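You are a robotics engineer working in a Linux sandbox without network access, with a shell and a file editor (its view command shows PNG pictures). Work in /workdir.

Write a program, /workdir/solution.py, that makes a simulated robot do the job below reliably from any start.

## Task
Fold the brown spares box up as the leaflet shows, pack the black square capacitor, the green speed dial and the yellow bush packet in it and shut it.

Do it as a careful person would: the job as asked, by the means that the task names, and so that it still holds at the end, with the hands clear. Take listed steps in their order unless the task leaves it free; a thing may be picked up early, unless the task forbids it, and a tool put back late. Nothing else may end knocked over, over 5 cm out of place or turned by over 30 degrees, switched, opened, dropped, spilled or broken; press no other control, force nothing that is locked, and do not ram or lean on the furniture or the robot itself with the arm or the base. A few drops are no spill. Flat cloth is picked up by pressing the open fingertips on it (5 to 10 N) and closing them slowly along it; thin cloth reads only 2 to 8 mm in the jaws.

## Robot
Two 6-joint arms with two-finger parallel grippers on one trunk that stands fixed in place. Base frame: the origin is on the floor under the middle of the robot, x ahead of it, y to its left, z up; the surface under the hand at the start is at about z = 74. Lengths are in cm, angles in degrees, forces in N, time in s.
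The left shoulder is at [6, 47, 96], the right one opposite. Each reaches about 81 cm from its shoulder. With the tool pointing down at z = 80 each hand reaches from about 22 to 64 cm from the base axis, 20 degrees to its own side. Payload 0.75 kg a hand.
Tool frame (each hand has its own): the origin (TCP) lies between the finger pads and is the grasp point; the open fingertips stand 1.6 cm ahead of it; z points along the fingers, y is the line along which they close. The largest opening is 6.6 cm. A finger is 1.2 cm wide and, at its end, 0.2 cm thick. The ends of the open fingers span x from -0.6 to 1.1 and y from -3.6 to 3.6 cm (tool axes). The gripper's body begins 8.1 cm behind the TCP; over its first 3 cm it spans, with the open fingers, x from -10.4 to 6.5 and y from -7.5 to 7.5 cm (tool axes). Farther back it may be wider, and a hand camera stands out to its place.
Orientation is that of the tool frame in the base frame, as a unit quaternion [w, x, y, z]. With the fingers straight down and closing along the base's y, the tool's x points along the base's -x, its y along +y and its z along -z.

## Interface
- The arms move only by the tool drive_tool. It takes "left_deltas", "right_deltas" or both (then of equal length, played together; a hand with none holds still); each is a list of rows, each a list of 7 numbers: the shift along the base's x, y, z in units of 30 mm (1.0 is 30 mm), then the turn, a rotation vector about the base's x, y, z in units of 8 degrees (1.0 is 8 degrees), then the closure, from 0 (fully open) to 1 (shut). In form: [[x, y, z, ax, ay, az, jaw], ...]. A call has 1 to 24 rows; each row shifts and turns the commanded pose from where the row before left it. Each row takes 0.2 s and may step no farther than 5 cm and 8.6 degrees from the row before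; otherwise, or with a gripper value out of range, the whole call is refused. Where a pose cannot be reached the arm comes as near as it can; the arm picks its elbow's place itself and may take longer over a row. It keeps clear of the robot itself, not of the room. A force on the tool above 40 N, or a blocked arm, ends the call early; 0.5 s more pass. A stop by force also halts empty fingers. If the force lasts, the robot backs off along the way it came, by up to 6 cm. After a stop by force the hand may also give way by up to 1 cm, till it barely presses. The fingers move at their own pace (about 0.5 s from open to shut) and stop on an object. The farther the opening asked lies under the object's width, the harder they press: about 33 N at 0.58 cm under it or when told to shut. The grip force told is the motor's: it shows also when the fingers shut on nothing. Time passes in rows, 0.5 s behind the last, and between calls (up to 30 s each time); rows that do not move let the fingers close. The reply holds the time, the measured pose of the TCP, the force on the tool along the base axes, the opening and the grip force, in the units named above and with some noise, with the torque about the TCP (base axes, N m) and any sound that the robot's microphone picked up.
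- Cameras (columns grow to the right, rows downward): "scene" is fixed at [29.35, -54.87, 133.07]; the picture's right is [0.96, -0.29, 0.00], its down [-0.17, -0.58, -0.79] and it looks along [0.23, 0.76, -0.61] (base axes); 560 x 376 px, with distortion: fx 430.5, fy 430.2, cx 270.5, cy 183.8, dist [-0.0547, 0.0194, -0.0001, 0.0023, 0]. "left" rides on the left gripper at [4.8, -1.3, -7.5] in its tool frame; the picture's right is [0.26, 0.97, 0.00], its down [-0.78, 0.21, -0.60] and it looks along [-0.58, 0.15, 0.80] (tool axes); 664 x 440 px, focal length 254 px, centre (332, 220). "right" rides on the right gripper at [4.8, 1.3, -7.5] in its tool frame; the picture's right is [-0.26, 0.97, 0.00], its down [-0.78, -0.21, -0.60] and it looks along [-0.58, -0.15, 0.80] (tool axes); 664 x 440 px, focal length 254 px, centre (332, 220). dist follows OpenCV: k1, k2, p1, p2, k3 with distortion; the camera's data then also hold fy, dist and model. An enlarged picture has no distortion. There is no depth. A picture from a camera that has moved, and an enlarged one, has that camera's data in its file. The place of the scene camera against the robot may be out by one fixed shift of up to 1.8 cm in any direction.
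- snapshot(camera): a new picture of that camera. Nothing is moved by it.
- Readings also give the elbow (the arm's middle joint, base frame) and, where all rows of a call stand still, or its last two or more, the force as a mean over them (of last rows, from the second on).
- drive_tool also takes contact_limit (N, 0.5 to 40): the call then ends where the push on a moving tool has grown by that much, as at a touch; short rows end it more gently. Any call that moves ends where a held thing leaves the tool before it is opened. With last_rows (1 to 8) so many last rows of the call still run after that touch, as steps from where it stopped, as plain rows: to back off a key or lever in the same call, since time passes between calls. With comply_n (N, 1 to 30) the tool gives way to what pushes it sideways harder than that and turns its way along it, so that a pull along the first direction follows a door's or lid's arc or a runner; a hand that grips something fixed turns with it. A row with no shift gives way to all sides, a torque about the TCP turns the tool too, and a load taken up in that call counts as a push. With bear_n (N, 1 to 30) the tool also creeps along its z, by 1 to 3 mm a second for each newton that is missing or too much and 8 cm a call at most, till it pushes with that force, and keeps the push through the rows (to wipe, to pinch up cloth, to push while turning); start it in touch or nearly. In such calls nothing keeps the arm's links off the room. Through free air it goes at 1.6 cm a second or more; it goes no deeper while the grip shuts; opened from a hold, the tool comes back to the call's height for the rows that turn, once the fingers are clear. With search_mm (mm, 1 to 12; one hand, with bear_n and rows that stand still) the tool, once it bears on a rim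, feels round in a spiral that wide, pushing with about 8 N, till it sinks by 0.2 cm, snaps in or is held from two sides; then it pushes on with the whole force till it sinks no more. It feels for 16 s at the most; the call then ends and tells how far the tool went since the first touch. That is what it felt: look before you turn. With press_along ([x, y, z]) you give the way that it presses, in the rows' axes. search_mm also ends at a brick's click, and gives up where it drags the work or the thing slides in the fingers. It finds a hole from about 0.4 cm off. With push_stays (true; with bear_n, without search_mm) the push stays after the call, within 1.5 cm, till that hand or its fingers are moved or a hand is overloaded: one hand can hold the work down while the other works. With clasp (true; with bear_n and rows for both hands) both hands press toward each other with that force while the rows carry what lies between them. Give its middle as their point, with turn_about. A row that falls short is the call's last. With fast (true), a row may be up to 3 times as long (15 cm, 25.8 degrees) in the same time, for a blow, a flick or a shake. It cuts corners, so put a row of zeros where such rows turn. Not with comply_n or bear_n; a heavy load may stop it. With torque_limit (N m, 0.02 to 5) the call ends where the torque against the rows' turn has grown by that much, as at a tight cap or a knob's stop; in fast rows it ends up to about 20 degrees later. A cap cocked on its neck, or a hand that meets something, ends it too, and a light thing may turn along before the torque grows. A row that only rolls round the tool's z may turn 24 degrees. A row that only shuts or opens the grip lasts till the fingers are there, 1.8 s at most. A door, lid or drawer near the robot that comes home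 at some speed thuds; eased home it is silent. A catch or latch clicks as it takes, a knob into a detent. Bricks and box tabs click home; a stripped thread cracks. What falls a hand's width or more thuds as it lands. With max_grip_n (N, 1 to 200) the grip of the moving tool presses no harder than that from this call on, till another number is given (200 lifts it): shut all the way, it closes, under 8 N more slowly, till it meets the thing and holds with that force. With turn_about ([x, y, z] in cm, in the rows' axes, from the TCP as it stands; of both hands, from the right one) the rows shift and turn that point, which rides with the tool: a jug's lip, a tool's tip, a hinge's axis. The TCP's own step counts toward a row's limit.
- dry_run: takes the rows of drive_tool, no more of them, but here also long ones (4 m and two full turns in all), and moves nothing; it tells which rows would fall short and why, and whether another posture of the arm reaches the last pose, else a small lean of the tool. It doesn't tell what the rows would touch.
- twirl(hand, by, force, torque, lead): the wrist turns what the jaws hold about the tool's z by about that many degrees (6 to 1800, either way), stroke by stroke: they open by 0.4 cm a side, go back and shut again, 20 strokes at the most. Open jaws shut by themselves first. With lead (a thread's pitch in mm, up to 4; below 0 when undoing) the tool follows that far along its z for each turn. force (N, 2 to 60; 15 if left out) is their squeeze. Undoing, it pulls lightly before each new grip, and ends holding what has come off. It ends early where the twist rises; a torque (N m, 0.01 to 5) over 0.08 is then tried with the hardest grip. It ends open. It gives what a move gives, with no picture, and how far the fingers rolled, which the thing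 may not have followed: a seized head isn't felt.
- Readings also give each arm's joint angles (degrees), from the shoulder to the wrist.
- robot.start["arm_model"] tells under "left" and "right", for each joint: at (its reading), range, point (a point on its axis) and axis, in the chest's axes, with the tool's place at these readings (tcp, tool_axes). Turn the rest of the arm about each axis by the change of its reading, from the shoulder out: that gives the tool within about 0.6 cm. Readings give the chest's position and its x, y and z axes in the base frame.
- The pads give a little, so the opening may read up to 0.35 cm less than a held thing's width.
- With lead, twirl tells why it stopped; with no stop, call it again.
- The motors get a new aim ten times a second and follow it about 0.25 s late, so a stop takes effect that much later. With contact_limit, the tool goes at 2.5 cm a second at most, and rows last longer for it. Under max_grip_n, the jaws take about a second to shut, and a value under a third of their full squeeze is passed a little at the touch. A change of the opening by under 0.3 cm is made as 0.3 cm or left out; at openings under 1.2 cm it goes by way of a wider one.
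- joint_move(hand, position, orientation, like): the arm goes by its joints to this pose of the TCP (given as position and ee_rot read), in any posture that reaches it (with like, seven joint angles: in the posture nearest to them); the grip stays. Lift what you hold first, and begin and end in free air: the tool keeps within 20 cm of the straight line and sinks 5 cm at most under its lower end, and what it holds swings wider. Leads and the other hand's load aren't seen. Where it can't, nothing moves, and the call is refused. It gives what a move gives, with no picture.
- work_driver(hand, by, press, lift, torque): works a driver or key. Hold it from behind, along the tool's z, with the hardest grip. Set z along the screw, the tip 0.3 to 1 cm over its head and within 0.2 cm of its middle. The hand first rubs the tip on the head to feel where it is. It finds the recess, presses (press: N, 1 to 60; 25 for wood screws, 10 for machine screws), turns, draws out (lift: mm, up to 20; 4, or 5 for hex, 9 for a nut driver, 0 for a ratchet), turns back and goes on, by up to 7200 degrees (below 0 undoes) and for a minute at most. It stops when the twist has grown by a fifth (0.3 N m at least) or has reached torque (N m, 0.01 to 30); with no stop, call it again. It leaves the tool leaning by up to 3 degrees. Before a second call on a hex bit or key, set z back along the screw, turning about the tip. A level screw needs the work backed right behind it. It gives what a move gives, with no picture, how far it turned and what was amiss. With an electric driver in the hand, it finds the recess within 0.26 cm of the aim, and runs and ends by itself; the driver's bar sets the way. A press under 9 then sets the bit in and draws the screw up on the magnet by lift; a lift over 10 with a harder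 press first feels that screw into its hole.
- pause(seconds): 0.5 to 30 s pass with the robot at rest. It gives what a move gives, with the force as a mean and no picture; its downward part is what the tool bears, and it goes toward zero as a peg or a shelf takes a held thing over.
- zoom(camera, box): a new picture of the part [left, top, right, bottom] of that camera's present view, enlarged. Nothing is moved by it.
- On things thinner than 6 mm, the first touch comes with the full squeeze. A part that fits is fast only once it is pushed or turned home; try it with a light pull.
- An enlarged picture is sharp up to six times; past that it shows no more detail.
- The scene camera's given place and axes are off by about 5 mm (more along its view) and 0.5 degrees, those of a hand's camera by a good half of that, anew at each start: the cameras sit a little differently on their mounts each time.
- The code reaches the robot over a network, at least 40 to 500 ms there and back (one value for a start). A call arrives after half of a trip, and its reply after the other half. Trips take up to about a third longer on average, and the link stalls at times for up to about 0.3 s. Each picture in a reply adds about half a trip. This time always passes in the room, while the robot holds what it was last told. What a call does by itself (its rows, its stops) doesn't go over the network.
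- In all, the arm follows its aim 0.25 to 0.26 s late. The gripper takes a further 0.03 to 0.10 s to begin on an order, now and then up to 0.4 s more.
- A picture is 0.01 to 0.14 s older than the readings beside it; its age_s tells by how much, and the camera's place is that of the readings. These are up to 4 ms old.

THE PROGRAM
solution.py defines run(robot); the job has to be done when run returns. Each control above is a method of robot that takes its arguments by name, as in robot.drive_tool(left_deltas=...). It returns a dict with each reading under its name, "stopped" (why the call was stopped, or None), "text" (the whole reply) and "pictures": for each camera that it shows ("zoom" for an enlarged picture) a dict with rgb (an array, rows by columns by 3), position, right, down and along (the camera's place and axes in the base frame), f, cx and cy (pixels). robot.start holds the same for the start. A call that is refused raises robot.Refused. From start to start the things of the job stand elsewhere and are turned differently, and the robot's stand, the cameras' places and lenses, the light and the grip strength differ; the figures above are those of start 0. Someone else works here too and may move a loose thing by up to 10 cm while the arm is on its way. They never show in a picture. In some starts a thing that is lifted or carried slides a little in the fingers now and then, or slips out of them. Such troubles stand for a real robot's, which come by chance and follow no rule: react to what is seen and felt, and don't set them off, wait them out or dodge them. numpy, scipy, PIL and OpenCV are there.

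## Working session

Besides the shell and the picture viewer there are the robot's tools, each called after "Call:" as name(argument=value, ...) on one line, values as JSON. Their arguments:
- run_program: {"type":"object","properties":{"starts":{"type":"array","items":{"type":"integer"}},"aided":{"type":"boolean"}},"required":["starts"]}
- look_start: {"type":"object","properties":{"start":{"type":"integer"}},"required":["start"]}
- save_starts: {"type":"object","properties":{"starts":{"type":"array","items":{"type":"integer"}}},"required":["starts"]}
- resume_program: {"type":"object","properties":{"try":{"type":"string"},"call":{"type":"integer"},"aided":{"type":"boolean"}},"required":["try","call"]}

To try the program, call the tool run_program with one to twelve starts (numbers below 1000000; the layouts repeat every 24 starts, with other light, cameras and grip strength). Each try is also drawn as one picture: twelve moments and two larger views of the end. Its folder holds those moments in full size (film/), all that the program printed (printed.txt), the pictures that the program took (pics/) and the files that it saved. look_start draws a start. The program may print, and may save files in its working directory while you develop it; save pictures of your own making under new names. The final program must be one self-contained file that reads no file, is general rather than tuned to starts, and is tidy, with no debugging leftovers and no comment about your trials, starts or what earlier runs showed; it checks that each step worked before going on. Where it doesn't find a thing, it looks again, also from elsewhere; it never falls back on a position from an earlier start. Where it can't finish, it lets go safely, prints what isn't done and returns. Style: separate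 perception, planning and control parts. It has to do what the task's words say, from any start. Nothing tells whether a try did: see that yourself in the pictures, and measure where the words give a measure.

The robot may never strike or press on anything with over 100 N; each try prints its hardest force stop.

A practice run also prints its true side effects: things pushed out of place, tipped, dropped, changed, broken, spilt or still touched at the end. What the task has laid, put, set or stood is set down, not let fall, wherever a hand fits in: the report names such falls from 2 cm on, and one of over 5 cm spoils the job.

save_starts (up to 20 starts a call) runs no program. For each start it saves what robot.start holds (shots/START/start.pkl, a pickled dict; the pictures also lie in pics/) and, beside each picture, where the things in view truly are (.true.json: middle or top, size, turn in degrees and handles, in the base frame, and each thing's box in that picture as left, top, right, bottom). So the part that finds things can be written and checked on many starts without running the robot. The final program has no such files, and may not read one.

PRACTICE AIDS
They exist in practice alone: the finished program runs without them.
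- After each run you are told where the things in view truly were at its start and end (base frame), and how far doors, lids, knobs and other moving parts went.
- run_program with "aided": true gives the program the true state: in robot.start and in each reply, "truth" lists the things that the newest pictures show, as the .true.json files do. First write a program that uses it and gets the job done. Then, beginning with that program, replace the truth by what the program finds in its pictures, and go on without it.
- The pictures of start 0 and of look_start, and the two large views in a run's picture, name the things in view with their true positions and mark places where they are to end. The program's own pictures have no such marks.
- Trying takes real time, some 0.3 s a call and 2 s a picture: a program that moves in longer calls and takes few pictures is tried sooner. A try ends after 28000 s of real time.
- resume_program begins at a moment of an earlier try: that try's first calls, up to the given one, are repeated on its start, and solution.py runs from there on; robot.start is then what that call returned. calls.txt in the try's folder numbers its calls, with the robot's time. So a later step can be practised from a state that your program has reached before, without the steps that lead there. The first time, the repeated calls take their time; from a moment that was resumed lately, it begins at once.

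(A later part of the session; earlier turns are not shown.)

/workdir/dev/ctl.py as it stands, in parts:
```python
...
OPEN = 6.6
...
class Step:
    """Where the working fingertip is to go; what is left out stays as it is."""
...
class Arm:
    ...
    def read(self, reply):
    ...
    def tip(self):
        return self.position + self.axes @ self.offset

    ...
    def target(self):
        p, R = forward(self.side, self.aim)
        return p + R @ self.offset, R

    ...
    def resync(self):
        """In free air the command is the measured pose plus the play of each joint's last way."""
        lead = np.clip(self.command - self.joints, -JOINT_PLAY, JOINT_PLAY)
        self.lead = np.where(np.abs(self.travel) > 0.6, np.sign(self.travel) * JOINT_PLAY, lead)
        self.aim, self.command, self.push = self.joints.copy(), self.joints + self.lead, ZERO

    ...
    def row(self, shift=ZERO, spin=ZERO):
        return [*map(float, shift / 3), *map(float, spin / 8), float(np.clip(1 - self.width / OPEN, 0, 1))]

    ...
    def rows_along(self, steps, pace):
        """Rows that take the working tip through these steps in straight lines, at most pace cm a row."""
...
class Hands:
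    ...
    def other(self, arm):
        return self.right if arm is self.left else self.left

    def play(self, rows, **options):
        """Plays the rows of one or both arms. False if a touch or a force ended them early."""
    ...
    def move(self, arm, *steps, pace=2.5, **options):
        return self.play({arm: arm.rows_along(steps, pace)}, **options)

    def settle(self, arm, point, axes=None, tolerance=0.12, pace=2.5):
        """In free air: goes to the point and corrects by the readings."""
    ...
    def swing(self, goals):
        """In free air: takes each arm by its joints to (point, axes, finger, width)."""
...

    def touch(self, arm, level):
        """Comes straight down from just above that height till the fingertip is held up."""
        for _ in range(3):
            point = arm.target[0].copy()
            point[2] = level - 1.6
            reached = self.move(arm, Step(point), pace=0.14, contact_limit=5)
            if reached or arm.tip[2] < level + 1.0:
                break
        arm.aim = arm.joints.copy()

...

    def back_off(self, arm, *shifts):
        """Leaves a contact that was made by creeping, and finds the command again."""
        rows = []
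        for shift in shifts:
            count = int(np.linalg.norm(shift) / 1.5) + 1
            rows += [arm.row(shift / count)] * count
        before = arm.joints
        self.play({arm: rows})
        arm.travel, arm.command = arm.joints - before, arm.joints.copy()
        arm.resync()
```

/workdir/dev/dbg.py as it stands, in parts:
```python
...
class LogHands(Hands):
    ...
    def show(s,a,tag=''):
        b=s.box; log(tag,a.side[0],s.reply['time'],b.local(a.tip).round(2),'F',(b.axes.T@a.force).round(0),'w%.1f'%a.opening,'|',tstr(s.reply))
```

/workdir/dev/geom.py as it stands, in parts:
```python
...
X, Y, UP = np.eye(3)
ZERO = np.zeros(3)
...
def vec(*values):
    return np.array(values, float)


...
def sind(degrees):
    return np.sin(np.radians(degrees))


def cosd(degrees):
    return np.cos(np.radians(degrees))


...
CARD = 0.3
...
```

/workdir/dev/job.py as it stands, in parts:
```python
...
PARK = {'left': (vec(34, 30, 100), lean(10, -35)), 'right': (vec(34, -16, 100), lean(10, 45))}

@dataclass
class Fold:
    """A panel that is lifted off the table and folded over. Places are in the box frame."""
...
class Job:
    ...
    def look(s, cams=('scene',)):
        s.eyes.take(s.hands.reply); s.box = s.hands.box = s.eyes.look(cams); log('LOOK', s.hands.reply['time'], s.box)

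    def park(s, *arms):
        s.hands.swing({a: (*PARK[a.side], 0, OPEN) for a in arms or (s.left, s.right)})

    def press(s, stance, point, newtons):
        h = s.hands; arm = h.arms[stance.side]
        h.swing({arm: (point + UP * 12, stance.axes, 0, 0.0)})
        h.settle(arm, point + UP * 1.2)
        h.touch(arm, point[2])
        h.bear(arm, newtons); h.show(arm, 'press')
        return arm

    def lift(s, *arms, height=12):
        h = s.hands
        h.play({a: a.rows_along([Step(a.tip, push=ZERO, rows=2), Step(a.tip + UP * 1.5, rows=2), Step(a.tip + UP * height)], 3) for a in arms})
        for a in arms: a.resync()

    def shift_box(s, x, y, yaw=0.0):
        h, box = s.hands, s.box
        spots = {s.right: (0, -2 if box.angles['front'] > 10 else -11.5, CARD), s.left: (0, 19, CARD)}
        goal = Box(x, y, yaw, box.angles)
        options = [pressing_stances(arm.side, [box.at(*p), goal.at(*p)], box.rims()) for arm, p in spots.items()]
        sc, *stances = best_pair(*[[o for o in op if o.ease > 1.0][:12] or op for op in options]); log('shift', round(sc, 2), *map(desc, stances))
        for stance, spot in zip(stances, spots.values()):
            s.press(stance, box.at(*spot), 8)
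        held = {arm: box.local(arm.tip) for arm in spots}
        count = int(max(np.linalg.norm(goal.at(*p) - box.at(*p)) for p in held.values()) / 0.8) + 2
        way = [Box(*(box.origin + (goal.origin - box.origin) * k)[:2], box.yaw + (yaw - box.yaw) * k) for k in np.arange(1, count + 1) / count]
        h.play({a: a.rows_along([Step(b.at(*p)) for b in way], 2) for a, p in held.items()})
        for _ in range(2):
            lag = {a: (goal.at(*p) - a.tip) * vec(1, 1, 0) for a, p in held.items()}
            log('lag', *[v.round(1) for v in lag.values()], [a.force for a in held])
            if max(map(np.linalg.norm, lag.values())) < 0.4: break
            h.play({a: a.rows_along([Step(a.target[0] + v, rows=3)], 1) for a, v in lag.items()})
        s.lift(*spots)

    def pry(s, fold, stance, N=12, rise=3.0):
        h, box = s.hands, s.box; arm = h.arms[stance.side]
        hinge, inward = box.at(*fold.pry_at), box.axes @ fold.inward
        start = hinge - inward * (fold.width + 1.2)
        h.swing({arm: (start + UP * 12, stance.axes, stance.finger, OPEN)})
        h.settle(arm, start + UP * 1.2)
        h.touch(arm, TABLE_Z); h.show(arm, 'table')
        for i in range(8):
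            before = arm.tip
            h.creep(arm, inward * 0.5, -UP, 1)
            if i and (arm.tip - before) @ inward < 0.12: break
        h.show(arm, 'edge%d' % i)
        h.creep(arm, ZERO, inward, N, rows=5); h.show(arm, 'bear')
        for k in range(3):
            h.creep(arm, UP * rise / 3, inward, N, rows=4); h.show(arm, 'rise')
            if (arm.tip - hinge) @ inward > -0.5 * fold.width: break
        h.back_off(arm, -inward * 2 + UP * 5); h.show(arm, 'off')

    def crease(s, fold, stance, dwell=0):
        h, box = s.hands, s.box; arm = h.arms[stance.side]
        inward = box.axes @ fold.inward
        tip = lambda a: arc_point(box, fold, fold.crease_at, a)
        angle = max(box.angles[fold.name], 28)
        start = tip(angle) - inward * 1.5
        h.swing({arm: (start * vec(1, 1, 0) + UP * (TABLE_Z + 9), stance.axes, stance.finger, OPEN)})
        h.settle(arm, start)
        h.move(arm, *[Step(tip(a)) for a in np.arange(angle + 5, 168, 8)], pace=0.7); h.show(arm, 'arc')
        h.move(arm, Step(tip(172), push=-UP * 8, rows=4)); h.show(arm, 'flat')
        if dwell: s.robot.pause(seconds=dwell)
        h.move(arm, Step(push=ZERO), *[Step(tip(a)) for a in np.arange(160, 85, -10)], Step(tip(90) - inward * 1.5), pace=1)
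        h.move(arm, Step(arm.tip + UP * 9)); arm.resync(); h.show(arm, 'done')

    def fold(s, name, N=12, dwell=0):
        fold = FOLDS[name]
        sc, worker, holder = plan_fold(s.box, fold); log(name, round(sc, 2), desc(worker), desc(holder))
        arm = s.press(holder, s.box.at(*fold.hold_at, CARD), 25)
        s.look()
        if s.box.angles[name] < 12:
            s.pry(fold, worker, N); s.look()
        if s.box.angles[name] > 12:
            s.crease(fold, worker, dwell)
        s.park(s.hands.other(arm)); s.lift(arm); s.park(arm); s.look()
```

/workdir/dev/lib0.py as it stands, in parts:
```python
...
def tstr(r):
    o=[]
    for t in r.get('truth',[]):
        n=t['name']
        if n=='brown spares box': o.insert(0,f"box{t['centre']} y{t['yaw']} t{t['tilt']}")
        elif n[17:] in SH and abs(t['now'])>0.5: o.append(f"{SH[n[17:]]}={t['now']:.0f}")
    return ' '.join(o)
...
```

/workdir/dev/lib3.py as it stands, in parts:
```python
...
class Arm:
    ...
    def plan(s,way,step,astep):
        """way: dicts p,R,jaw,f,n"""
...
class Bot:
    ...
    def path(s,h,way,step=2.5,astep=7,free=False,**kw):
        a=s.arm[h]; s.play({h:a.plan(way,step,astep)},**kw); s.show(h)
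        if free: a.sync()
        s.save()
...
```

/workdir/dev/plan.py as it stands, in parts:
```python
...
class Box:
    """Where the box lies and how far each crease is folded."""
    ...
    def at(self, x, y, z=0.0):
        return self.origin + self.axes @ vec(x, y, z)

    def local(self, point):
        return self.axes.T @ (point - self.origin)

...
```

```bash
cd /workdir; d=$(ls -d runs/*|tail -1); cat $d/log.txt | cut -c1-460; ls $d/pics | grep zoom.png
```

```text
LOOK 0.0 box(36.2,13.9,-3) 
LOOK 0.0 box(36.2,13.9,-3) 
r tilt30 az67 x[-0.9  0.4 -0. ] f0 ease1.4@-2
press r 10.6 [-5.16 -1.15 -0.14] F [ 2.  6. 24.] w0.0 | box[36.1, 13.8, 74.1] y-3.0 t0
table1 l 21.7 [14.57  0.    0.08] F [-2.  1.  4.] w6.5 | box[36.1, 13.8, 74.1] y-3.0 t0
edge l 24.9 [13.84  0.36  0.1 ] F [11. -4.  3.] w6.6 | box[36.1, 13.8, 74.1] y-3.0 t0
 r 24.9 [-5.18 -1.19 -0.14] F [ 2.  4. 23.] w0.0 | box[36.1, 13.8, 74.1] y-3.0 t0
pre l 28.0 [13.16  0.96  0.12] F [15. -5.  0.] w6.6 | box[35.9, 14.0, 74.1] y-2.0 t0
 r 28.0 [-5.39 -1.15 -0.13] F [ 0.  1. 27.] w0.0 | box[35.9, 14.0, 74.1] y-2.0 t0
[13.03  0.13][16. -4. -1.]-0.0 [12.99  0.12][14. -3. -3.]0.0 [12.91  0.25][16. -2. -3.]1.6 [12.88  0.4 ][16. -3. -3.]3.1 [12.84  0.63][14. -3. -4.]5.5 [12.81  0.78][15. -3. -2.]7.2 [12.71  1.05][15. -2. -4.]10.1 [12.63  1.32][15. -3. -4.]13.2 [12.54  1.56][16. -2. -4.]15.8 [12.45  1.78][14. -2. -4.]18.3
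end l 36.9 [12.45  1.86  1.78] F [14. -2. -4.] w6.6 | box[35.5, 14.3, 74.1] y0.0 t0 RS=18
 r 36.9 [-5.78 -1.11 -0.13] F [-1. -1. 26.] w0.0 | box[35.5, 14.3, 74.1] y0.0 t0 RS=18
025_zoom.png
```

View /workdir/runs/031_start15/pics/025_zoom.png

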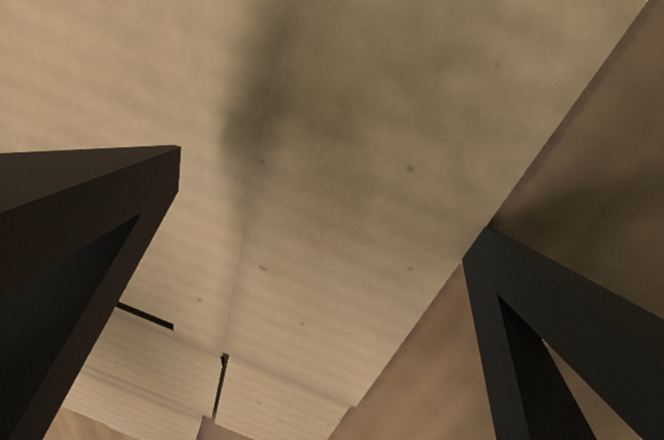

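```bash
cd /workdir
python3 - <<'E'
s=open('/workdir/dev/ctl.py').read()
a=s.index("    def touch(self"); b=s.index("    def back_off")
s=s[:a]+'''    def bearing(self, rows, newtons, **options):
        """Plays rows while the robot itself keeps each of these tools pressing straight down."""
        return self.play(rows, bear_n=newtons, press_along=[0, 0, -1], **options)

    def land(self, arm, newtons):
        """Lets the fingertip sink from just above a surface till it rests there."""
        for _ in range(5):
            before = arm.tip[2]
            self.bearing({arm: [arm.row()] * 6}, newtons)
            if before - arm.tip[2] < 0.08:
                break
        arm.aim = arm.joints.copy()

'''+s[b:]
a=s.index("    def back_off")
s=s[:a]+'''    def back_off(self, shifts):
        """Leaves contacts in which the robot has shifted the command, and finds the command again."""
        before = {arm: arm.joints for arm in shifts}
        self.play({arm: arm.rows_along([Step(arm.tip, push=ZERO, rows=2), Step(arm.tip + shift)], 1.5)
                   for arm, shift in shifts.items()})
        for arm in shifts:
            arm.travel, arm.command = arm.joints - before[arm], arm.joints + arm.lead
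            arm.resync()
'''
open('/workdir/dev/ctl.py','w').write(s)
s=open('/workdir/dev/job.py').read()
a=s.index("    def press(s"); b=s.index("    def shift_box")
s=s[:a]+'''    def alight(s, stance, point):
        h = s.hands; arm = h.arms[stance.side]
        h.swing({arm: (point + UP * 12, stance.axes, stance.finger, OPEN if stance.finger else 0.0)})
        h.settle(arm, point + UP * 1.0, tolerance=0.2)
        h.move(arm, Step(point + UP * 0.3, rows=3))
        h.land(arm, 3)
        return arm

    def hold(s, stance, point, newtons=26):
        h = s.hands; arm = s.alight(stance, point)
        h.move(arm, Step(push=-UP * newtons * 0.8, rows=3))
        h.bearing({arm: [arm.row()] * 6}, newtons, push_stays=True); h.show(arm, 'hold')
        return arm

    def lift(s, *arms):
        h = s.hands
        h.back_off({a: UP * 4 for a in arms})
        h.play({a: a.rows_along([Step(a.tip + UP * 8)], 3) for a in arms})

'''+s[b:]
a=s.index("        for stance, spot in zip(stances"); b=s.index("    def crease")
s=s[:a]+'''        for stance, spot in zip(stances, spots.values()):
            s.alight(stance, box.at(*spot))
        h.bearing({a: a.rows_along([Step(push=-UP * 8, rows=4)], 1) for a in spots}, 10)
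        held = {arm: box.local(arm.tip) for arm in spots}
        count = int(max(np.linalg.norm(goal.at(*p) - box.at(*p)) for p in held.values()) / 0.6) + 2
        way = [Box(*(box.origin + (goal.origin - box.origin) * k)[:2], box.yaw + (yaw - box.yaw) * k) for k in np.arange(1, count + 1) / count]
        h.bearing({a: a.rows_along([Step(b.at(*p)) for b in way], 2) for a, p in held.items()}, 10)
        for _ in range(3):
            lag = {a: (goal.at(*p) - a.tip) * vec(1, 1, 0) for a, p in held.items()}
            log('lag', *[v.round(1) for v in lag.values()], *[a.force for a in held])
            if max(map(np.linalg.norm, lag.values())) < 0.5: break
            h.bearing({a: a.rows_along([Step(a.target[0] + v, rows=4)], 1) for a, v in lag.items()}, 10)
        s.lift(*spots)

    def pry(s, fold, stance, N=16):
        h, box = s.hands, s.box
        hinge, inward = box.at(*fold.pry_at), box.axes @ fold.inward
        arm = s.alight(stance, hinge - inward * (fold.width + 1.2)); h.show(arm, 'table')
        for i in range(6):
            before = arm.tip
            h.bearing({arm: arm.rows_along([Step(arm.target[0] + inward * 0.6, rows=3)], 1)}, 2)
            if i and (arm.tip - before) @ inward < 0.25: break
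        h.show(arm, 'edge%d' % i)
        for i in range(3):
            before = arm.tip
            level = arm.target[0][2]
            h.bearing({arm: arm.rows_along([Step(vec(*arm.tip[:2], level), push=inward * N, rows=4)], 1)}, 2)
            if (arm.tip - before) @ inward < 0.3: break
        h.show(arm, 'load%d' % i); h.show(h.other(arm))
        pivot = vec(*arm.tip[:2], arm.target[0][2]) + inward * fold.width
        def step(a):
            out = -inward * cosd(a) + UP * sind(a)
            return Step(pivot + out * fold.width - UP * np.interp(a, (32, 55), (0, 1.3)), push=-out * np.interp(a, (25, 45), (N, 0)) + inward * np.interp(a, (25, 45), (0, 4)))
        h.move(arm, *[step(a) for a in np.arange(0, 31, 3)]); h.show(arm, 'rise')
        h.move(arm, *[step(a) for a in np.arange(35, 86, 5)]); h.show(arm, 'top')
        h.back_off({arm: -inward * 4 + UP * 2})

'''+s[b:]
s=s.replace("arm = s.press(holder, s.box.at(*fold.hold_at, CARD), 25)","arm = s.hold(holder, s.box.at(*fold.hold_at, CARD))")
s=s.replace("push=-UP * 8, rows=4)); h.show(arm, 'flat')","push=-UP * 20, rows=4)); h.show(arm, 'flat')")
open('/workdir/dev/job.py','w').write(s)
E
cat > solution.py <<'E'
import sys; sys.path.insert(0,'/workdir/dev')
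from job import *
def run(robot):
    j=Job(robot)
    j.shift_box(35,10); j.park(); j.look()
    j.fold('far side')
    j.shift_box(41,10); j.park(); j.look()
    j.fold('near side')
E
cat > dev/L <<'E'
#!/bin/bash
# L [n] : logs of the last n runs
cd /workdir; for d in $(ls -d runs/*|tail -${1:-1}); do echo "## $d"; cut -c1-${2:-220} $d/log.txt; grep -A12 Traceback $d/printed.txt | tail -4; done
E
chmod +x dev/L
```

```text
(no output)
```

Call:
run_program(starts=[7], aided=true)

```text
start 7: the program crashed; ended at 151 s after 90 calls; force stops 0; side effects: parcel is still touched; picture: runs/032_start7/film.png
truly, at the start (base frame, cm): brown spares box middle [39.9, 8.8, 74.1], turned 38.0 degrees; black square capacitor middle [59.2, 18.9, 74.9], turned 4.0 degrees; brown spares box inside top [39.8, 8.9, 74.3], turned 38.0 degrees; green speed dial middle [61.7, -8.3, 74.9], turned 129.0 degrees; yellow bush packet middle [50.8, 27.4, 74.9], turned -132.0 degrees; brown spares box left side middle [31.5, 2.1, 74.1], turned to -0.0 degrees (shut 90.0, open 0.0); brown spares box left front ear middle [38.2, -6.3, 74.1], turned to -0.0 degrees (shut 90.0, open 0.0); brown spares box left back ear middle [24.8, 10.5, 74.1], turned to 0.0 degrees (shut 90.0, open 0.0); brown spares box front wall middle [46.7, 0.3, 74.1], turned to -0.0 degrees (shut 90.0, open 0.0); brown spares box wall top middle [48.5, -2.0, 74.1], turned to -0.0 degrees (shut 90.0, open 0.0); brown spares box inner wall middle [50.4, -4.3, 74.1], turned to -0.0 degrees (shut 90.0, open 0.0); brown spares box back wall middle [33.2, 17.3, 74.1], turned to -0.0 degrees (shut 90.0, open 0.0); brown spares box right back ear middle [41.7, 23.9, 74.1], turned to 0.0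 degrees (shut 90.0, open 0.0); brown spares box right lid wing middle [34.2, 31.7, 74.1], turned to 0.0 degrees (shut 90.0, open 0.0); brown spares box lid middle [26.8, 25.3, 74.1], turned to -0.0 degrees (shut 90.0, open 0.0); small folded blue t-shirt middle [40.0, -32.0, 77.1], turned -89.0 degrees
truly, at the end (base frame, cm): brown spares box middle [42.3, 10.4, 74.1], turned 4.0 degrees; black square capacitor middle [59.2, 18.9, 74.9], turned 4.0 degrees; brown spares box inside top [42.3, 10.5, 74.3], turned 4.0 degrees; green speed dial middle [61.7, -8.3, 74.9], turned 129.0 degrees; yellow bush packet middle [53.7, 27.7, 74.9], turned -115.0 degrees; brown spares box front wall middle [43.1, -0.4, 74.2], turned to 0.0 degrees (shut 90.0, open 0.0); brown spares box right front ear middle [53.8, 0.4, 74.2], turned to 0.0 degrees (shut 90.0, open 0.0); brown spares box left side middle [31.5, 9.6, 74.2], turned to 0.2 degrees (shut 90.0, open 0.0); brown spares box wall top middle [43.3, -3.4, 74.2], turned to 0.2 degrees (shut 90.0, open 0.0); brown spares box right side middle [53.1, 11.1, 74.2], turned to 0.0 degrees (shut 90.0, open 0.0); brown spares box inner wall middle [43.5, -6.4, 74.2], turned to -0.0 degrees (shut 90.0, open 0.0); brown spares box left front ear middle [32.3, -1.1, 74.2], turned to 0.0 degrees (shut 90.0, open 0.0); brown spares box left back ear middle [30.7, 20.3, 74.2], turned to 0.0 degrees (shut 90.0, open 0.0); brown spares box back wall middle [41.5, 21.2, 74.2], turned to 0.0 degrees (shut 90.0, open 0.0); brown spares box right back ear middle [52.3, 21.9, 74.2], turned to 0.3 degrees (shut 90.0, open 0.0); brown spares box left lid wing middle [31.0, 31.1, 74.2], turned to 0.1 degrees (shut 90.0, open 0.0)
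truly, parts that move: brown spares box left side turns from 90 (shut) to 0 (open) degrees: -0 at the start, -0 to 10.7 on the way, 0.2 at the end; brown spares box left front ear turns from 90 (shut) to 0 (open) degrees: -0 at the start, -0 to -0 on the way, 0 at the end; brown spares box left back ear turns from 90 (shut) to 0 (open) degrees: 0 at the start, 0 to 0 on the way, 0 at the end; brown spares box front wall turns from 90 (shut) to 0 (open) degrees: -0 at the start, -0 to -0 on the way, 0 at the end; brown spares box wall top turns from 90 (shut) to 0 (open) degrees: -0 at the start, -0 to 0.2 on the way, 0.2 at the end; brown spares box inner wall turns from 90 (shut) to 0 (open) degrees: -0 at the start, -0 to -0 on the way, -0 at the end; brown spares box back wall turns from 90 (shut) to 0 (open) degrees: -0 at the start, -0 to -0 on the way, 0 at the end; brown spares box right back ear turns from 90 (shut) to 0 (open) degrees: 0 at the start, 0 to 0.3 on the way, 0.3 at the end
Traceback (most recent call last):
  File "solution.py", line 8, in run
    j.fold('near side')
    ~~~~~~^^^^^^^^^^^^^
  File "/workdir/dev/job.py", line 139, in fold
    s.park(s.hands.other(arm)); s.lift(arm); s.park(arm); s.look()
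    ~~~~~~^^^^^^^^^^^^^^^^^^^^
  File "/workdir/dev/job.py", line 52, in park
    s.hands.swing({a: (*PARK[a.side], 0, OPEN) for a in arms or (s.left, s.right)})
    ~~~~~~~~~~~~~^^^^^^^^^^^^^^^^^^^^^^^^^^^^^^^^^^^^^^^^^^^^^^^^^^^^^^^^^^^^^^^^^^
  File "/workdir/dev/ctl.py", line 182, in swing
    if not self.play(rows):
           ~~~~~~~~~^^^^^^
  File "/workdir/dev/dbg.py", line 21, in play
    try: ok=super().play(rows,**o)
            ~~~~~~~~~~~~^^^^^^^^^^
  File "/workdir/dev/ctl.py", line 158, in play
    raise Trouble('an arm fell short of its goal')
ctl.Trouble: an arm fell short of its goal
```

```bash
/workdir/dev/L
```

```text
## runs/032_start7
LOOK 0.0 box(39.9,8.8,38) 
shift 1.3 r tilt15 az49 x[-0.6 -0.7 -0.3] f0 ease1.3@-10 l tilt30 az-66 x[-0.9 -0.4 -0. ] f0 ease1.3@-8
lag [-2.7  0.7 -0. ] [ 0.9  0.7 -0. ] [ 9.5  3.8 11.8] [-7.8 -0.6 12.7]
lag [-0.4  0.3 -0. ] [-0.1 -0.  -0. ] [ 9.2  1.4 11.6] [-7.  -2.1 12.1]
LOOK 33.0 box(36.6,9.8,9) 
far side 1.3 l tilt17 az-125 x[-0.2  1.  -0.2] f1 ease1.5@-18 r tilt15 az63 x[0.9 0.4 0.2] f0 ease1.7@-2
hold r 48.1 [-4.86 -4.74  0.52] F [-1. -3. 29.] w0.0 | box[36.7, 10.0, 74.1] y9.0 t0
LOOK 48.1 box(36.7,10.0,9) 
table l 56.3 [14.8  -2.2   0.19] F [-4.  5.  7.] w6.5 | box[36.7, 10.0, 74.1] y9.0 t0
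edge1 l 59.0 [14.56 -2.22  0.22] F [ 8. -6.  4.] w6.6 | box[36.7, 10.1, 74.1] y9.0 t0
load2 l 63.4 [13.47 -2.99  0.23] F [16. -1.  4.] w6.6 | box[36.7, 10.0, 74.1] y9.0 t0
 r 63.4 [-5.   -4.91  0.52] F [-3. -5. 29.] w0.0 | box[36.7, 10.0, 74.1] y9.0 t0
rise l 66.3 [12.87 -1.99  1.21] F [16. -3. -2.] w6.6 | box[36.1, 10.3, 74.1] y12.0 t0 RS=11
top l 69.1 [ 7.09 -3.85  3.11] F [ 4. -6. -2.] w6.6 | box[36.1, 10.3, 74.1] y12.0 t0
LOOK 70.8 box(36.1,10.3,12) 
LOOK 81.7 box(36.1,10.3,12) 
shift 1.25 r tilt15 az55 x[-0.6 -0.8 -0.3] f0 ease1.8@-2 l tilt23 az-75 x[-0.2  0.9 -0.4] f0 ease1.3@-8
lag [ 0.7 -0.3  0. ] [ 0.8 -0.3 -0. ] [-7.1 -7.4 11.9] [-3.4  1.4  0.9]
lag [ 0.2 -0.1  0. ] [ 0.  -0.1 -0. ] [-7.  -6.8 11.5] [-7.   3.  10.1]
LOOK 110.8 box(39.5,10.3,9) 
near side 0.25 l tilt26 az78 x[-0.2  0.9  0.4] f-1 ease0.5@-3 r tilt30 az94 x[-0.7  0.6  0.4] f0 ease0.5@-6
hold r 124.5 [ 5.2  -4.9   0.47] F [ 3.  4. 29.] w0.0 | box[39.6, 10.4, 74.1] y9.0 t0
LOOK 124.5 box(39.6,10.4,9) 
table l 136.1 [-14.61  -1.93  -0.15] F [-1.  2.  6.] w6.6 | box[39.6, 10.4, 74.1] y9.0 t0
edge2 l 139.9 [-13.87  -2.09  -0.16] F [-6. 10.  5.] w6.6 | box[39.6, 10.4, 74.1] y9.0 t0
load1 l 142.8 [-12.47  -1.95  -0.11] F [-17.  10.   7.] w6.6 | box[41.0, 10.3, 74.1] y7.0 t0
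 r 142.8 [ 5.96 -5.75  0.45] F [-5. -6. 28.] w0.0 | box[41.0, 10.3, 74.1] y7.0 t0
rise l 145.6 [-11.17  -1.36   0.87] F [-9.  0. -6.] w6.6 | box[42.3, 10.4, 74.1] y4.0 t0 LS=11
top l 148.6 [-5.94 -1.68  3.56] F [-3.  6.  0.] w6.6 | box[42.3, 10.4, 74.1] y4.0 t0
LOOK 150.2 box(42.3,10.4,4) 
TXT 151.3 ['left hand out of reach, approached as far as the arm can: row 1 (row 1: the arm would meet the other arm; short by 2.2 cm and 3.0 degrees)']
    s.park(s.hands.other(arm)); s.lift(arm); s.park(arm); s.look()
    ~~~~~~^^^^^^^^^^^^^^^^^^^^
  File "/workdir/dev/job.py", line 52, in park
    s.hands.swing({a: (*PARK[a.side], 0, OPEN) for a in arms or (s.left, s.right)})
```

```bash
cd /workdir; python3 - <<'E'
s=open('/workdir/dev/job.py').read()
a=s.index("    def park(s"); b=s.index("    def shift_box")
s=s[:a]+'''    def park(s, *arms):
        s.hands.swing({a: (*PARK[a.side], 0, OPEN) for a in arms or (s.left, s.right)})

    def approach(s, stance, point, width):
        h = s.hands; arm = h.arms[stance.side]
        above = vec(*point[:2], TABLE_Z + 9)
        h.swing({arm: (above + ASIDE[arm.side], stance.axes, stance.finger, width)})
        h.move(arm, Step(above), Step(point + UP * 1.0), pace=3)
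        h.settle(arm, point, tolerance=0.2)
        return arm

    def alight(s, stance, point):
        h = s.hands
        arm = s.approach(stance, point + UP * 0.9, OPEN if stance.finger else 0.0)
        h.move(arm, Step(point + UP * 0.3, rows=3))
        h.land(arm, 3)
        return arm

    def hold(s, stance, point, brace=ZERO, newtons=26):
        h = s.hands; arm = s.alight(stance, point)
        h.move(arm, Step(push=-UP * newtons * 0.8, rows=3))
        h.bearing({arm: arm.rows_along([Step(push=arm.push + brace, rows=6)], 1)}, newtons, push_stays=True); h.show(arm, 'hold')
        return arm

    def withdraw(s, *arms):
        above = {a: vec(*a.tip[:2], max(a.tip[2], TABLE_Z + 9)) for a in arms}
        s.hands.play({a: a.rows_along([Step(p), Step(p + ASIDE[a.side])], 3) for a, p in above.items()})

    def lift(s, *arms):
        s.hands.back_off({a: UP * 4 for a in arms})
        s.withdraw(*arms)

'''+s[b:]
s=s.replace("@dataclass\nclass Fold","ASIDE = {'left': vec(0, 9, 7), 'right': vec(0, -9, 7)}\n\n@dataclass\nclass Fold")
a=s.index("        h.bearing({a: a.rows_along([Step(push=-UP * 8"); b=s.index("    def pry")
s=s[:a]+'''        N = 16
        h.bearing({a: a.rows_along([Step(push=-UP * N, rows=6)], 1) for a in spots}, N)
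        held = {arm: box.local(arm.tip) for arm in spots}
        count = int(max(np.linalg.norm(goal.at(*p) - box.at(*p)) for p in held.values()) / 0.4) + 2
        way = [box] + [Box(*(box.origin + (goal.origin - box.origin) * k)[:2], box.yaw + (yaw - box.yaw) * k) for k in np.arange(1, count + 1) / count]
        def steps(p):
            for b0, b1 in zip(way, way[1:]):
                along = b1.at(*p) - b0.at(*p)
                yield Step(b1.at(*p), push=(0.5 * along / (np.linalg.norm(along) + 0.05) - UP) * N)
        h.bearing({a: a.rows_along(steps(p), 2) for a, p in held.items()}, N)
        for _ in range(3):
            lag = {a: (goal.at(*p) - a.tip) * vec(1, 1, 0) for a, p in held.items()}
            log('lag', *[v.round(1) for v in lag.values()], *[a.force for a in held], tstr(h.reply))
            if max(map(np.linalg.norm, lag.values())) < 0.5: break
            h.bearing({a: a.rows_along([Step(a.target[0] + v, rows=4)], 1) for a, v in lag.items()}, N)
        h.bearing({a: a.rows_along([Step(push=-UP * N, rows=3)], 1) for a in spots}, N)
        s.lift(*spots)

    def place(s, x, y):
        for _ in range(3):
            if np.linalg.norm(s.box.origin[:2] - (x, y)) < 1.2 and abs(s.box.yaw) < 4: return
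            s.shift_box(x, y); s.park(); s.look()

'''+s[b:]
a=s.index("        pivot = vec(*arm.tip[:2]"); b=s.index("    def crease")
s=s[:a]+'''        start, across, o = arm.tip, np.cross(UP, inward), []
        for k in range(14):
            rise = arm.tip[2] - start[2]
            if rise > 0.47 * fold.width: break
            slack = np.clip((15 + arm.force @ inward) / 10, -0.1, 0.5)
            shift = UP * 0.45 + inward * (0.45 * rise / fold.width + slack) + across * np.clip((start - arm.tip) @ across, -0.5, 0.5) * 0.6
            h.move(arm, Step(arm.target[0] + shift, rows=2))
            o.append(f"{(arm.tip - start) @ inward:.1f}/{arm.tip[2] - start[2]:.1f}/{arm.force @ inward:.0f}/{arm.force[2]:.0f}[{tstr(h.reply).split(' t')[-1][2:]}]")
        log(*o); o = []
        for k in range(4):
            h.move(arm, Step(arm.target[0] + inward * 0.8 + UP * 0.15, rows=3))
            o.append(f"{(arm.tip - start) @ inward:.1f}/{arm.tip[2] - start[2]:.1f}/{arm.force @ inward:.0f}/{arm.force[2]:.0f}[{tstr(h.reply).split(' t')[-1][2:]}]")
        log(*o); h.show(arm, 'top')
        h.back_off({arm: -inward * 4 + UP * 2})

'''+s[b:]
s=s.replace("arm = s.hold(holder, s.box.at(*fold.hold_at, CARD))","arm = s.hold(holder, s.box.at(*fold.hold_at, CARD), -7 * s.box.axes @ fold.inward)")
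s=s.replace("s.park(s.hands.other(arm)); s.lift(arm); s.park(arm); s.look()","s.withdraw(s.hands.other(arm)); s.lift(arm); s.park(); s.look()")
s=s.replace("""        h.swing({arm: (start * vec(1, 1, 0) + UP * (TABLE_Z + 9), stance.axes, stance.finger, OPEN)})
""","""        h.move(arm, Step(vec(*arm.tip[:2], TABLE_Z + 7)), Step(vec(*start[:2], TABLE_Z + 7)))
""")
s=s.replace("        h.move(arm, Step(arm.tip + UP * 9)); arm.resync(); h.show(arm, 'done')","        arm.resync(); h.show(arm, 'done')")
open('/workdir/dev/job.py','w').write(s)
E
cat > solution.py <<'E'
import sys; sys.path.insert(0,'/workdir/dev')
from job import *
def run(robot):
    j=Job(robot)
    j.place(35,10)
    j.fold('far side')
    j.place(41.5,10)
    j.fold('near side')
E
```

```text
(no output)
```

Call:
run_program(starts=[7], aided=true)

```text
start 7: the program ran to its end; ended at 239 s after 161 calls; force stops 3, the hardest at 49 N; side effects: none; picture: runs/033_start7/film.png
truly, at the start (base frame, cm): brown spares box middle [39.9, 8.8, 74.1], turned 38.0 degrees; black square capacitor middle [59.2, 18.9, 74.9], turned 4.0 degrees; brown spares box inside top [39.8, 8.9, 74.3], turned 38.0 degrees; green speed dial middle [61.7, -8.3, 74.9], turned 129.0 degrees; yellow bush packet middle [50.8, 27.4, 74.9], turned -132.0 degrees; brown spares box left side middle [31.5, 2.1, 74.1], turned to -0.0 degrees (shut 90.0, open 0.0); brown spares box left front ear middle [38.2, -6.3, 74.1], turned to -0.0 degrees (shut 90.0, open 0.0); brown spares box left back ear middle [24.8, 10.5, 74.1], turned to 0.0 degrees (shut 90.0, open 0.0); brown spares box front wall middle [46.7, 0.3, 74.1], turned to -0.0 degrees (shut 90.0, open 0.0); brown spares box wall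 top middle [48.5, -2.0, 74.1], turned to -0.0 degrees (shut 90.0, open 0.0); brown spares box inner wall middle [50.4, -4.3, 74.1], turned to -0.0 degrees (shut 90.0, open 0.0); brown spares box back wall middle [33.2, 17.3, 74.1], turned to -0.0 degrees (shut 90.0, open 0.0); brown spares box right back ear middle [41.7, 23.9, 74.1], turned to 0.0 degrees (shut 90.0, open 0.0); brown spares box right lid wing middle [34.2, 31.7, 74.1], turned to 0.0 degrees (shut 90.0, open 0.0); brown spares box lid middle [26.8, 25.3, 74.1], turned to -0.0 degrees (shut 90.0, open 0.0); small folded blue t-shirt middle [40.0, -32.0, 77.1], turned -89.0 degrees
truly, at the end (base frame, cm): brown spares box middle [42.5, 9.8, 74.2], turned 2.0 degrees; black square capacitor middle [59.2, 18.9, 74.9], turned 4.0 degrees; brown spares box inside top [42.5, 9.9, 74.3], turned 2.0 degrees; green speed dial middle [61.7, -8.3, 74.9], turned 129.0 degrees; yellow bush packet middle [54.5, 26.6, 74.9], turned -118.0 degrees; brown spares box left back ear middle [32.5, 20.0, 76.6], turned to -23.4 degrees (shut 90.0, open 0.0); brown spares box left lid wing middle [32.1, 30.9, 74.2], turned to 0.1 degrees (shut 90.0, open 0.0); brown spares box lid middle [41.8, 30.9, 74.1], turned to 0.0 degrees (shut 90.0, open 0.0); brown spares box back wall middle [42.1, 20.6, 74.2], turned to -0.0 degrees (shut 90.0, open 0.0); brown spares box left front ear middle [33.1, -1.0, 76.6], turned to -23.4 degrees (shut 90.0, open 0.0); brown spares box lid flap middle [41.5, 40.7, 74.2], turned to 0.0 degrees (shut 90.0, open 0.0); small folded blue t-shirt middle [40.0, -32.0, 77.1], turned -89.0 degrees; brown spares box inner wall middle [43.0, -7.0, 74.2], turned to -0.0 degrees (shut 90.0, open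 0.0); brown spares box wall top middle [42.9, -4.0, 74.2], turned to 0.5 degrees (shut 90.0, open 0.0); brown spares box left side middle [34.0, 9.5, 76.8], turned to 82.7 degrees (shut 90.0, open 0.0); brown spares box right lid wing middle [51.5, 31.5, 74.2], turned to 0.1 degrees (shut 90.0, open 0.0)
truly, parts that move: brown spares box left side turns from 90 (shut) to 0 (open) degrees: -0 at the start, -0 to 152.5 on the way, 82.7 at the end; brown spares box left front ear turns from 90 (shut) to 0 (open) degrees: -0 at the start, -51.1 to -0 on the way, -23.4 at the end; brown spares box left back ear turns from 90 (shut) to 0 (open) degrees: 0 at the start, -51.2 to 0 on the way, -23.4 at the end; brown spares box front wall turns from 90 (shut) to 0 (open) degrees: -0 at the start, -0 to -0 on the way, 0 at the end; brown spares box wall top turns from 90 (shut) to 0 (open) degrees: -0 at the start, -0 to 0.5 on the way, 0.5 at the end; brown spares box inner wall turns from 90 (shut) to 0 (open) degrees: -0 at the start, -0 to -0 on the way, -0 at the end; brown spares box back wall turns from 90 (shut) to 0 (open) degrees: -0 at the start, -0 to -0 on the way, -0 at the end; brown spares box right back ear turns from 90 (shut) to 0 (open) degrees: 0 at the start, 0 to 0.2 on the way, 0.2 at the end
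```

```bash
/workdir/dev/L 1 330
```

```text
## runs/033_start7
LOOK 0.0 box(39.9,8.8,38) 
shift 1.3 r tilt15 az49 x[-0.6 -0.7 -0.3] f0 ease1.3@-10 l tilt30 az-66 x[-0.9 -0.4 -0. ] f0 ease1.3@-8
TXT 23.7 ['stopped in row 3 (left hand): the force on the tool passed its limit at 44 N (the readings are from after the stop); the commanded pose is now the measured one']
lag [-0.8  0.4  0. ] [ 0.5 -0.4  0. ] [10.4  1.1 16.1] [-9.9  0.9 18.6] box[36.1, 9.1, 74.2] y8.0 t0
lag [-0.5  0.4 -0. ] [ 0.  -0.4  0. ] [ 9.9 -1.2 17.4] [-11.6   5.3  17.4] box[36.0, 9.1, 74.2] y7.0 t0
lag [-0.4  0.4  0. ] [-0.1 -0.4  0. ] [ 8.4 -6.6 21. ] [-11.5   7.   21. ] box[36.0, 9.1, 74.2] y6.0 t0
LOOK 43.3 box(35.6,9.1,5) 
shift 1.3 r tilt15 az56 x[-0.5 -0.8 -0.3] f0 ease1.8@-2 l tilt15 az-74 x[-0.3  0.9 -0.3] f0 ease1.3@-8
lag [-0.3  0.1 -0. ] [ 0.3 -0.   0. ] [ 8.1 -1.7 15.8] [-7.6 -2.6 16.5] box[35.3, 10.1, 74.1] y1.0 t0
LOOK 75.3 box(35.3,10.1,2) 
far side 1.3 l tilt17 az-132 x[-0.1  1.  -0.2] f1 ease1.5@-18 r tilt15 az25 x[-0.9  0.4 -0.2] f0 ease1.8@-2
hold r 89.2 [-5.1  -5.14  0.62] F [-9. -2. 34.] w0.0 | box[35.3, 10.0, 74.1] y2.0 t0
LOOK 89.2 box(35.3,10.0,2) 
table l 99.6 [14.47 -1.86  0.18] F [-5.  4.  6.] w6.6 | box[35.3, 10.0, 74.1] y2.0 t0
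edge1 l 102.2 [14.3  -1.77  0.19] F [ 9. -5.  4.] w6.6 | box[35.3, 10.0, 74.1] y2.0 t0
load1 l 105.1 [13.54 -2.18  0.17] F [16. -1.  3.] w6.6 | box[35.3, 10.0, 74.1] y2.0 t0
 r 105.1 [-5.07 -5.05  0.63] F [-8.  1. 28.] w0.0 | box[35.3, 10.0, 74.1] y2.0 t0
0.0/0.1/-16/-1[RS=1] 0.0/0.1/-14/-4[RS=1] 0.1/0.3/-17/-4[RS=4] 0.1/0.7/-11/-3[RS=7] 0.3/1.3/-20/-3[RS=14] 0.4/1.7/-14/-3[RS=19] 0.6/2.2/-14/-1[RS=25] 5.9/2.3/-6/-3[RS=6] 5.8/2.7/-6/-2[RS=6]
6.5/2.9/-6/-3[RS=6] 7.3/3.2/-5/-2[RS=6] 8.2/3.3/-6/-3[RS=6] 8.9/3.6/-5/-2[RS=6]
top l 119.7 [ 4.6  -4.85  3.73] F [ 5. -5. -2.] w6.6 | box[35.2, 10.1, 74.1] y2.0 t0 RS=6
LOOK 122.0 box(35.2,10.1,2) fs=6
LOOK 130.5 box(35.2,10.0,2) fs=6
shift 1.3 r tilt15 az57 x[-0.5 -0.8 -0.3] f0 ease1.8@-2 l tilt15 az-72 x[-0.3  0.9 -0.3] f0 ease1.3@-8
lag [0.2 0.5 0. ] [ 0.3 -0.1  0. ] [-9.6 -2.1 16.1] [-10.8   1.2  19.8] box[40.9, 9.6, 74.2] y2.0 t0
lag [-0.3  0.5  0. ] [-0.1 -0.2  0. ] [-10.7  -5.8  18.3] [-10.6   2.8  17.2] box[41.3, 9.7, 74.2] y2.0 t0
lag [-0.4  0.5  0. ] [-0.2 -0.2  0. ] [-8.3 -6.5 16.4] [-4.7  1.7 14. ] box[41.4, 9.7, 74.2] y2.0 t0
LOOK 167.9 box(41.3,9.7,2) fs=6
near side 1.27 l tilt16 az-49 x[ 0.   1.  -0.2] f-1 ease1.3@-8 r tilt37 az72 x[-0.4  0.8  0.5] f0 ease1.3@-2
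hold r 184.1 [ 5.13 -4.73  0.64] F [ 4. -4. 29.] w0.0 | box[41.4, 9.8, 74.1] y2.0 t0 RS=6
LOOK 184.1 box(41.4,9.8,2) fs=6
table l 194.8 [-14.74  -1.75   0.22] F [ 0. -1.  3.] w6.6 | box[41.4, 9.8, 74.1] y2.0 t0 RS=6
edge2 l 198.6 [-13.7   -1.6    0.21] F [-6.  9.  9.] w6.6 | box[41.4, 9.8, 74.1] y2.0 t0 RS=6
load0 l 200.1 [-13.66  -1.56   0.24] F [-11.  -2.   4.] w6.6 | box[41.4, 9.8, 74.1] y2.0 t0 RS=6
 r 200.1 [ 5.03 -4.8   0.63] F [ 6. -1. 27.] w0.0 | box[41.4, 9.8, 74.1] y2.0 t0 RS=6
0.2/-0.0/-14/-2[RS=6] 0.3/0.2/-14/-3[LS=2 RS=6] 0.3/0.3/-14/-3[LS=4 RS=6] 0.3/0.5/-17/-3[LS=7 RS=6] 0.4/0.8/-16/-4[LS=10 RS=6] 0.5/1.2/-15/-4[LS=13 RS=6] 0.7/1.7/-14/-3[LS=20 RS=6] 1.0/2.4/-15/-1[LS=27 RS=6] 1.6/3.3/-15/4[LS=40 RS=6]
2.3/4.0/-19/14[LS=50 RS=6] 3.5/4.8/-18/25[LS=65 RS=6] 7.0/5.3/-4/8[LS=104 RS=6] 7.5/5.1/-5/5[LS=110 RS=6]
top l 214.6 [-6.13 -1.93  5.39] F [-5.  1.  5.] w6.6 | box[41.9, 9.6, 74.1] y3.0 t0 LS=110 RS=6
LOOK 216.5 box(41.9,9.6,3) ns=57 fs=6
TXT 224.8 ['stopped in row 19 (left hand): the force on the tool passed its limit at 40 N (the readings are from after the stop); the commanded pose is now the measured one']
arc l 224.8 [-5.33  5.15  2.35] F [-3.  1.  7.] w6.6 | box[41.9, 9.6, 74.1] y3.0 t0 LBE=-29 LS=146 RS=6 LFE=-29
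TXT 226.4 ['stopped in row 4 (left hand): the force on the tool passed its limit at 49 N (the readings are from after the stop); the commanded pose is now the measured one']
flat l 226.4 [-5.07  5.11  2.05] F [-0.  1.  7.] w6.6 | box[41.9, 9.5, 74.1] y3.0 t0 LBE=-51 LS=152 RS=6 LFE=-51
done l 229.2 [-9.88  5.62  3.86] F [ 3. -4. -2.] w6.6 | box[42.5, 9.8, 74.2] y2.0 t0 LBE=-23 LS=83 RS=6 LFE=-23
LOOK 238.4 box(42.5,9.8,2) ns=83 nfe=-23 nbe=-23 fs=6
```

```bash
cd /workdir; sed -n 12,22p runs/033_start7/calls.txt | cut -c1-200; ls -l --time-style=full-iso runs/033_start7/{solution.py,film.png}
```

```text
12 16.8 s drive_tool
13 17.6 s drive_tool
14 18.9 s drive_tool
15 20.8 s drive_tool
16 22.6 s drive_tool
17 23.7 s drive_tool
18 29.2 s drive_tool
19 31.5 s drive_tool
20 32.9 s drive_tool
21 34.4 s drive_tool
22 35.9 s drive_tool
-rw-r--r-- 1 agent agent 1535376 1970-01-01 00:00:00.000000000 +0000 runs/033_start7/film.png
-rw-r--r-- 1 agent agent     184 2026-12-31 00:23:05.256998937 +0000 runs/033_start7/solution.py
```

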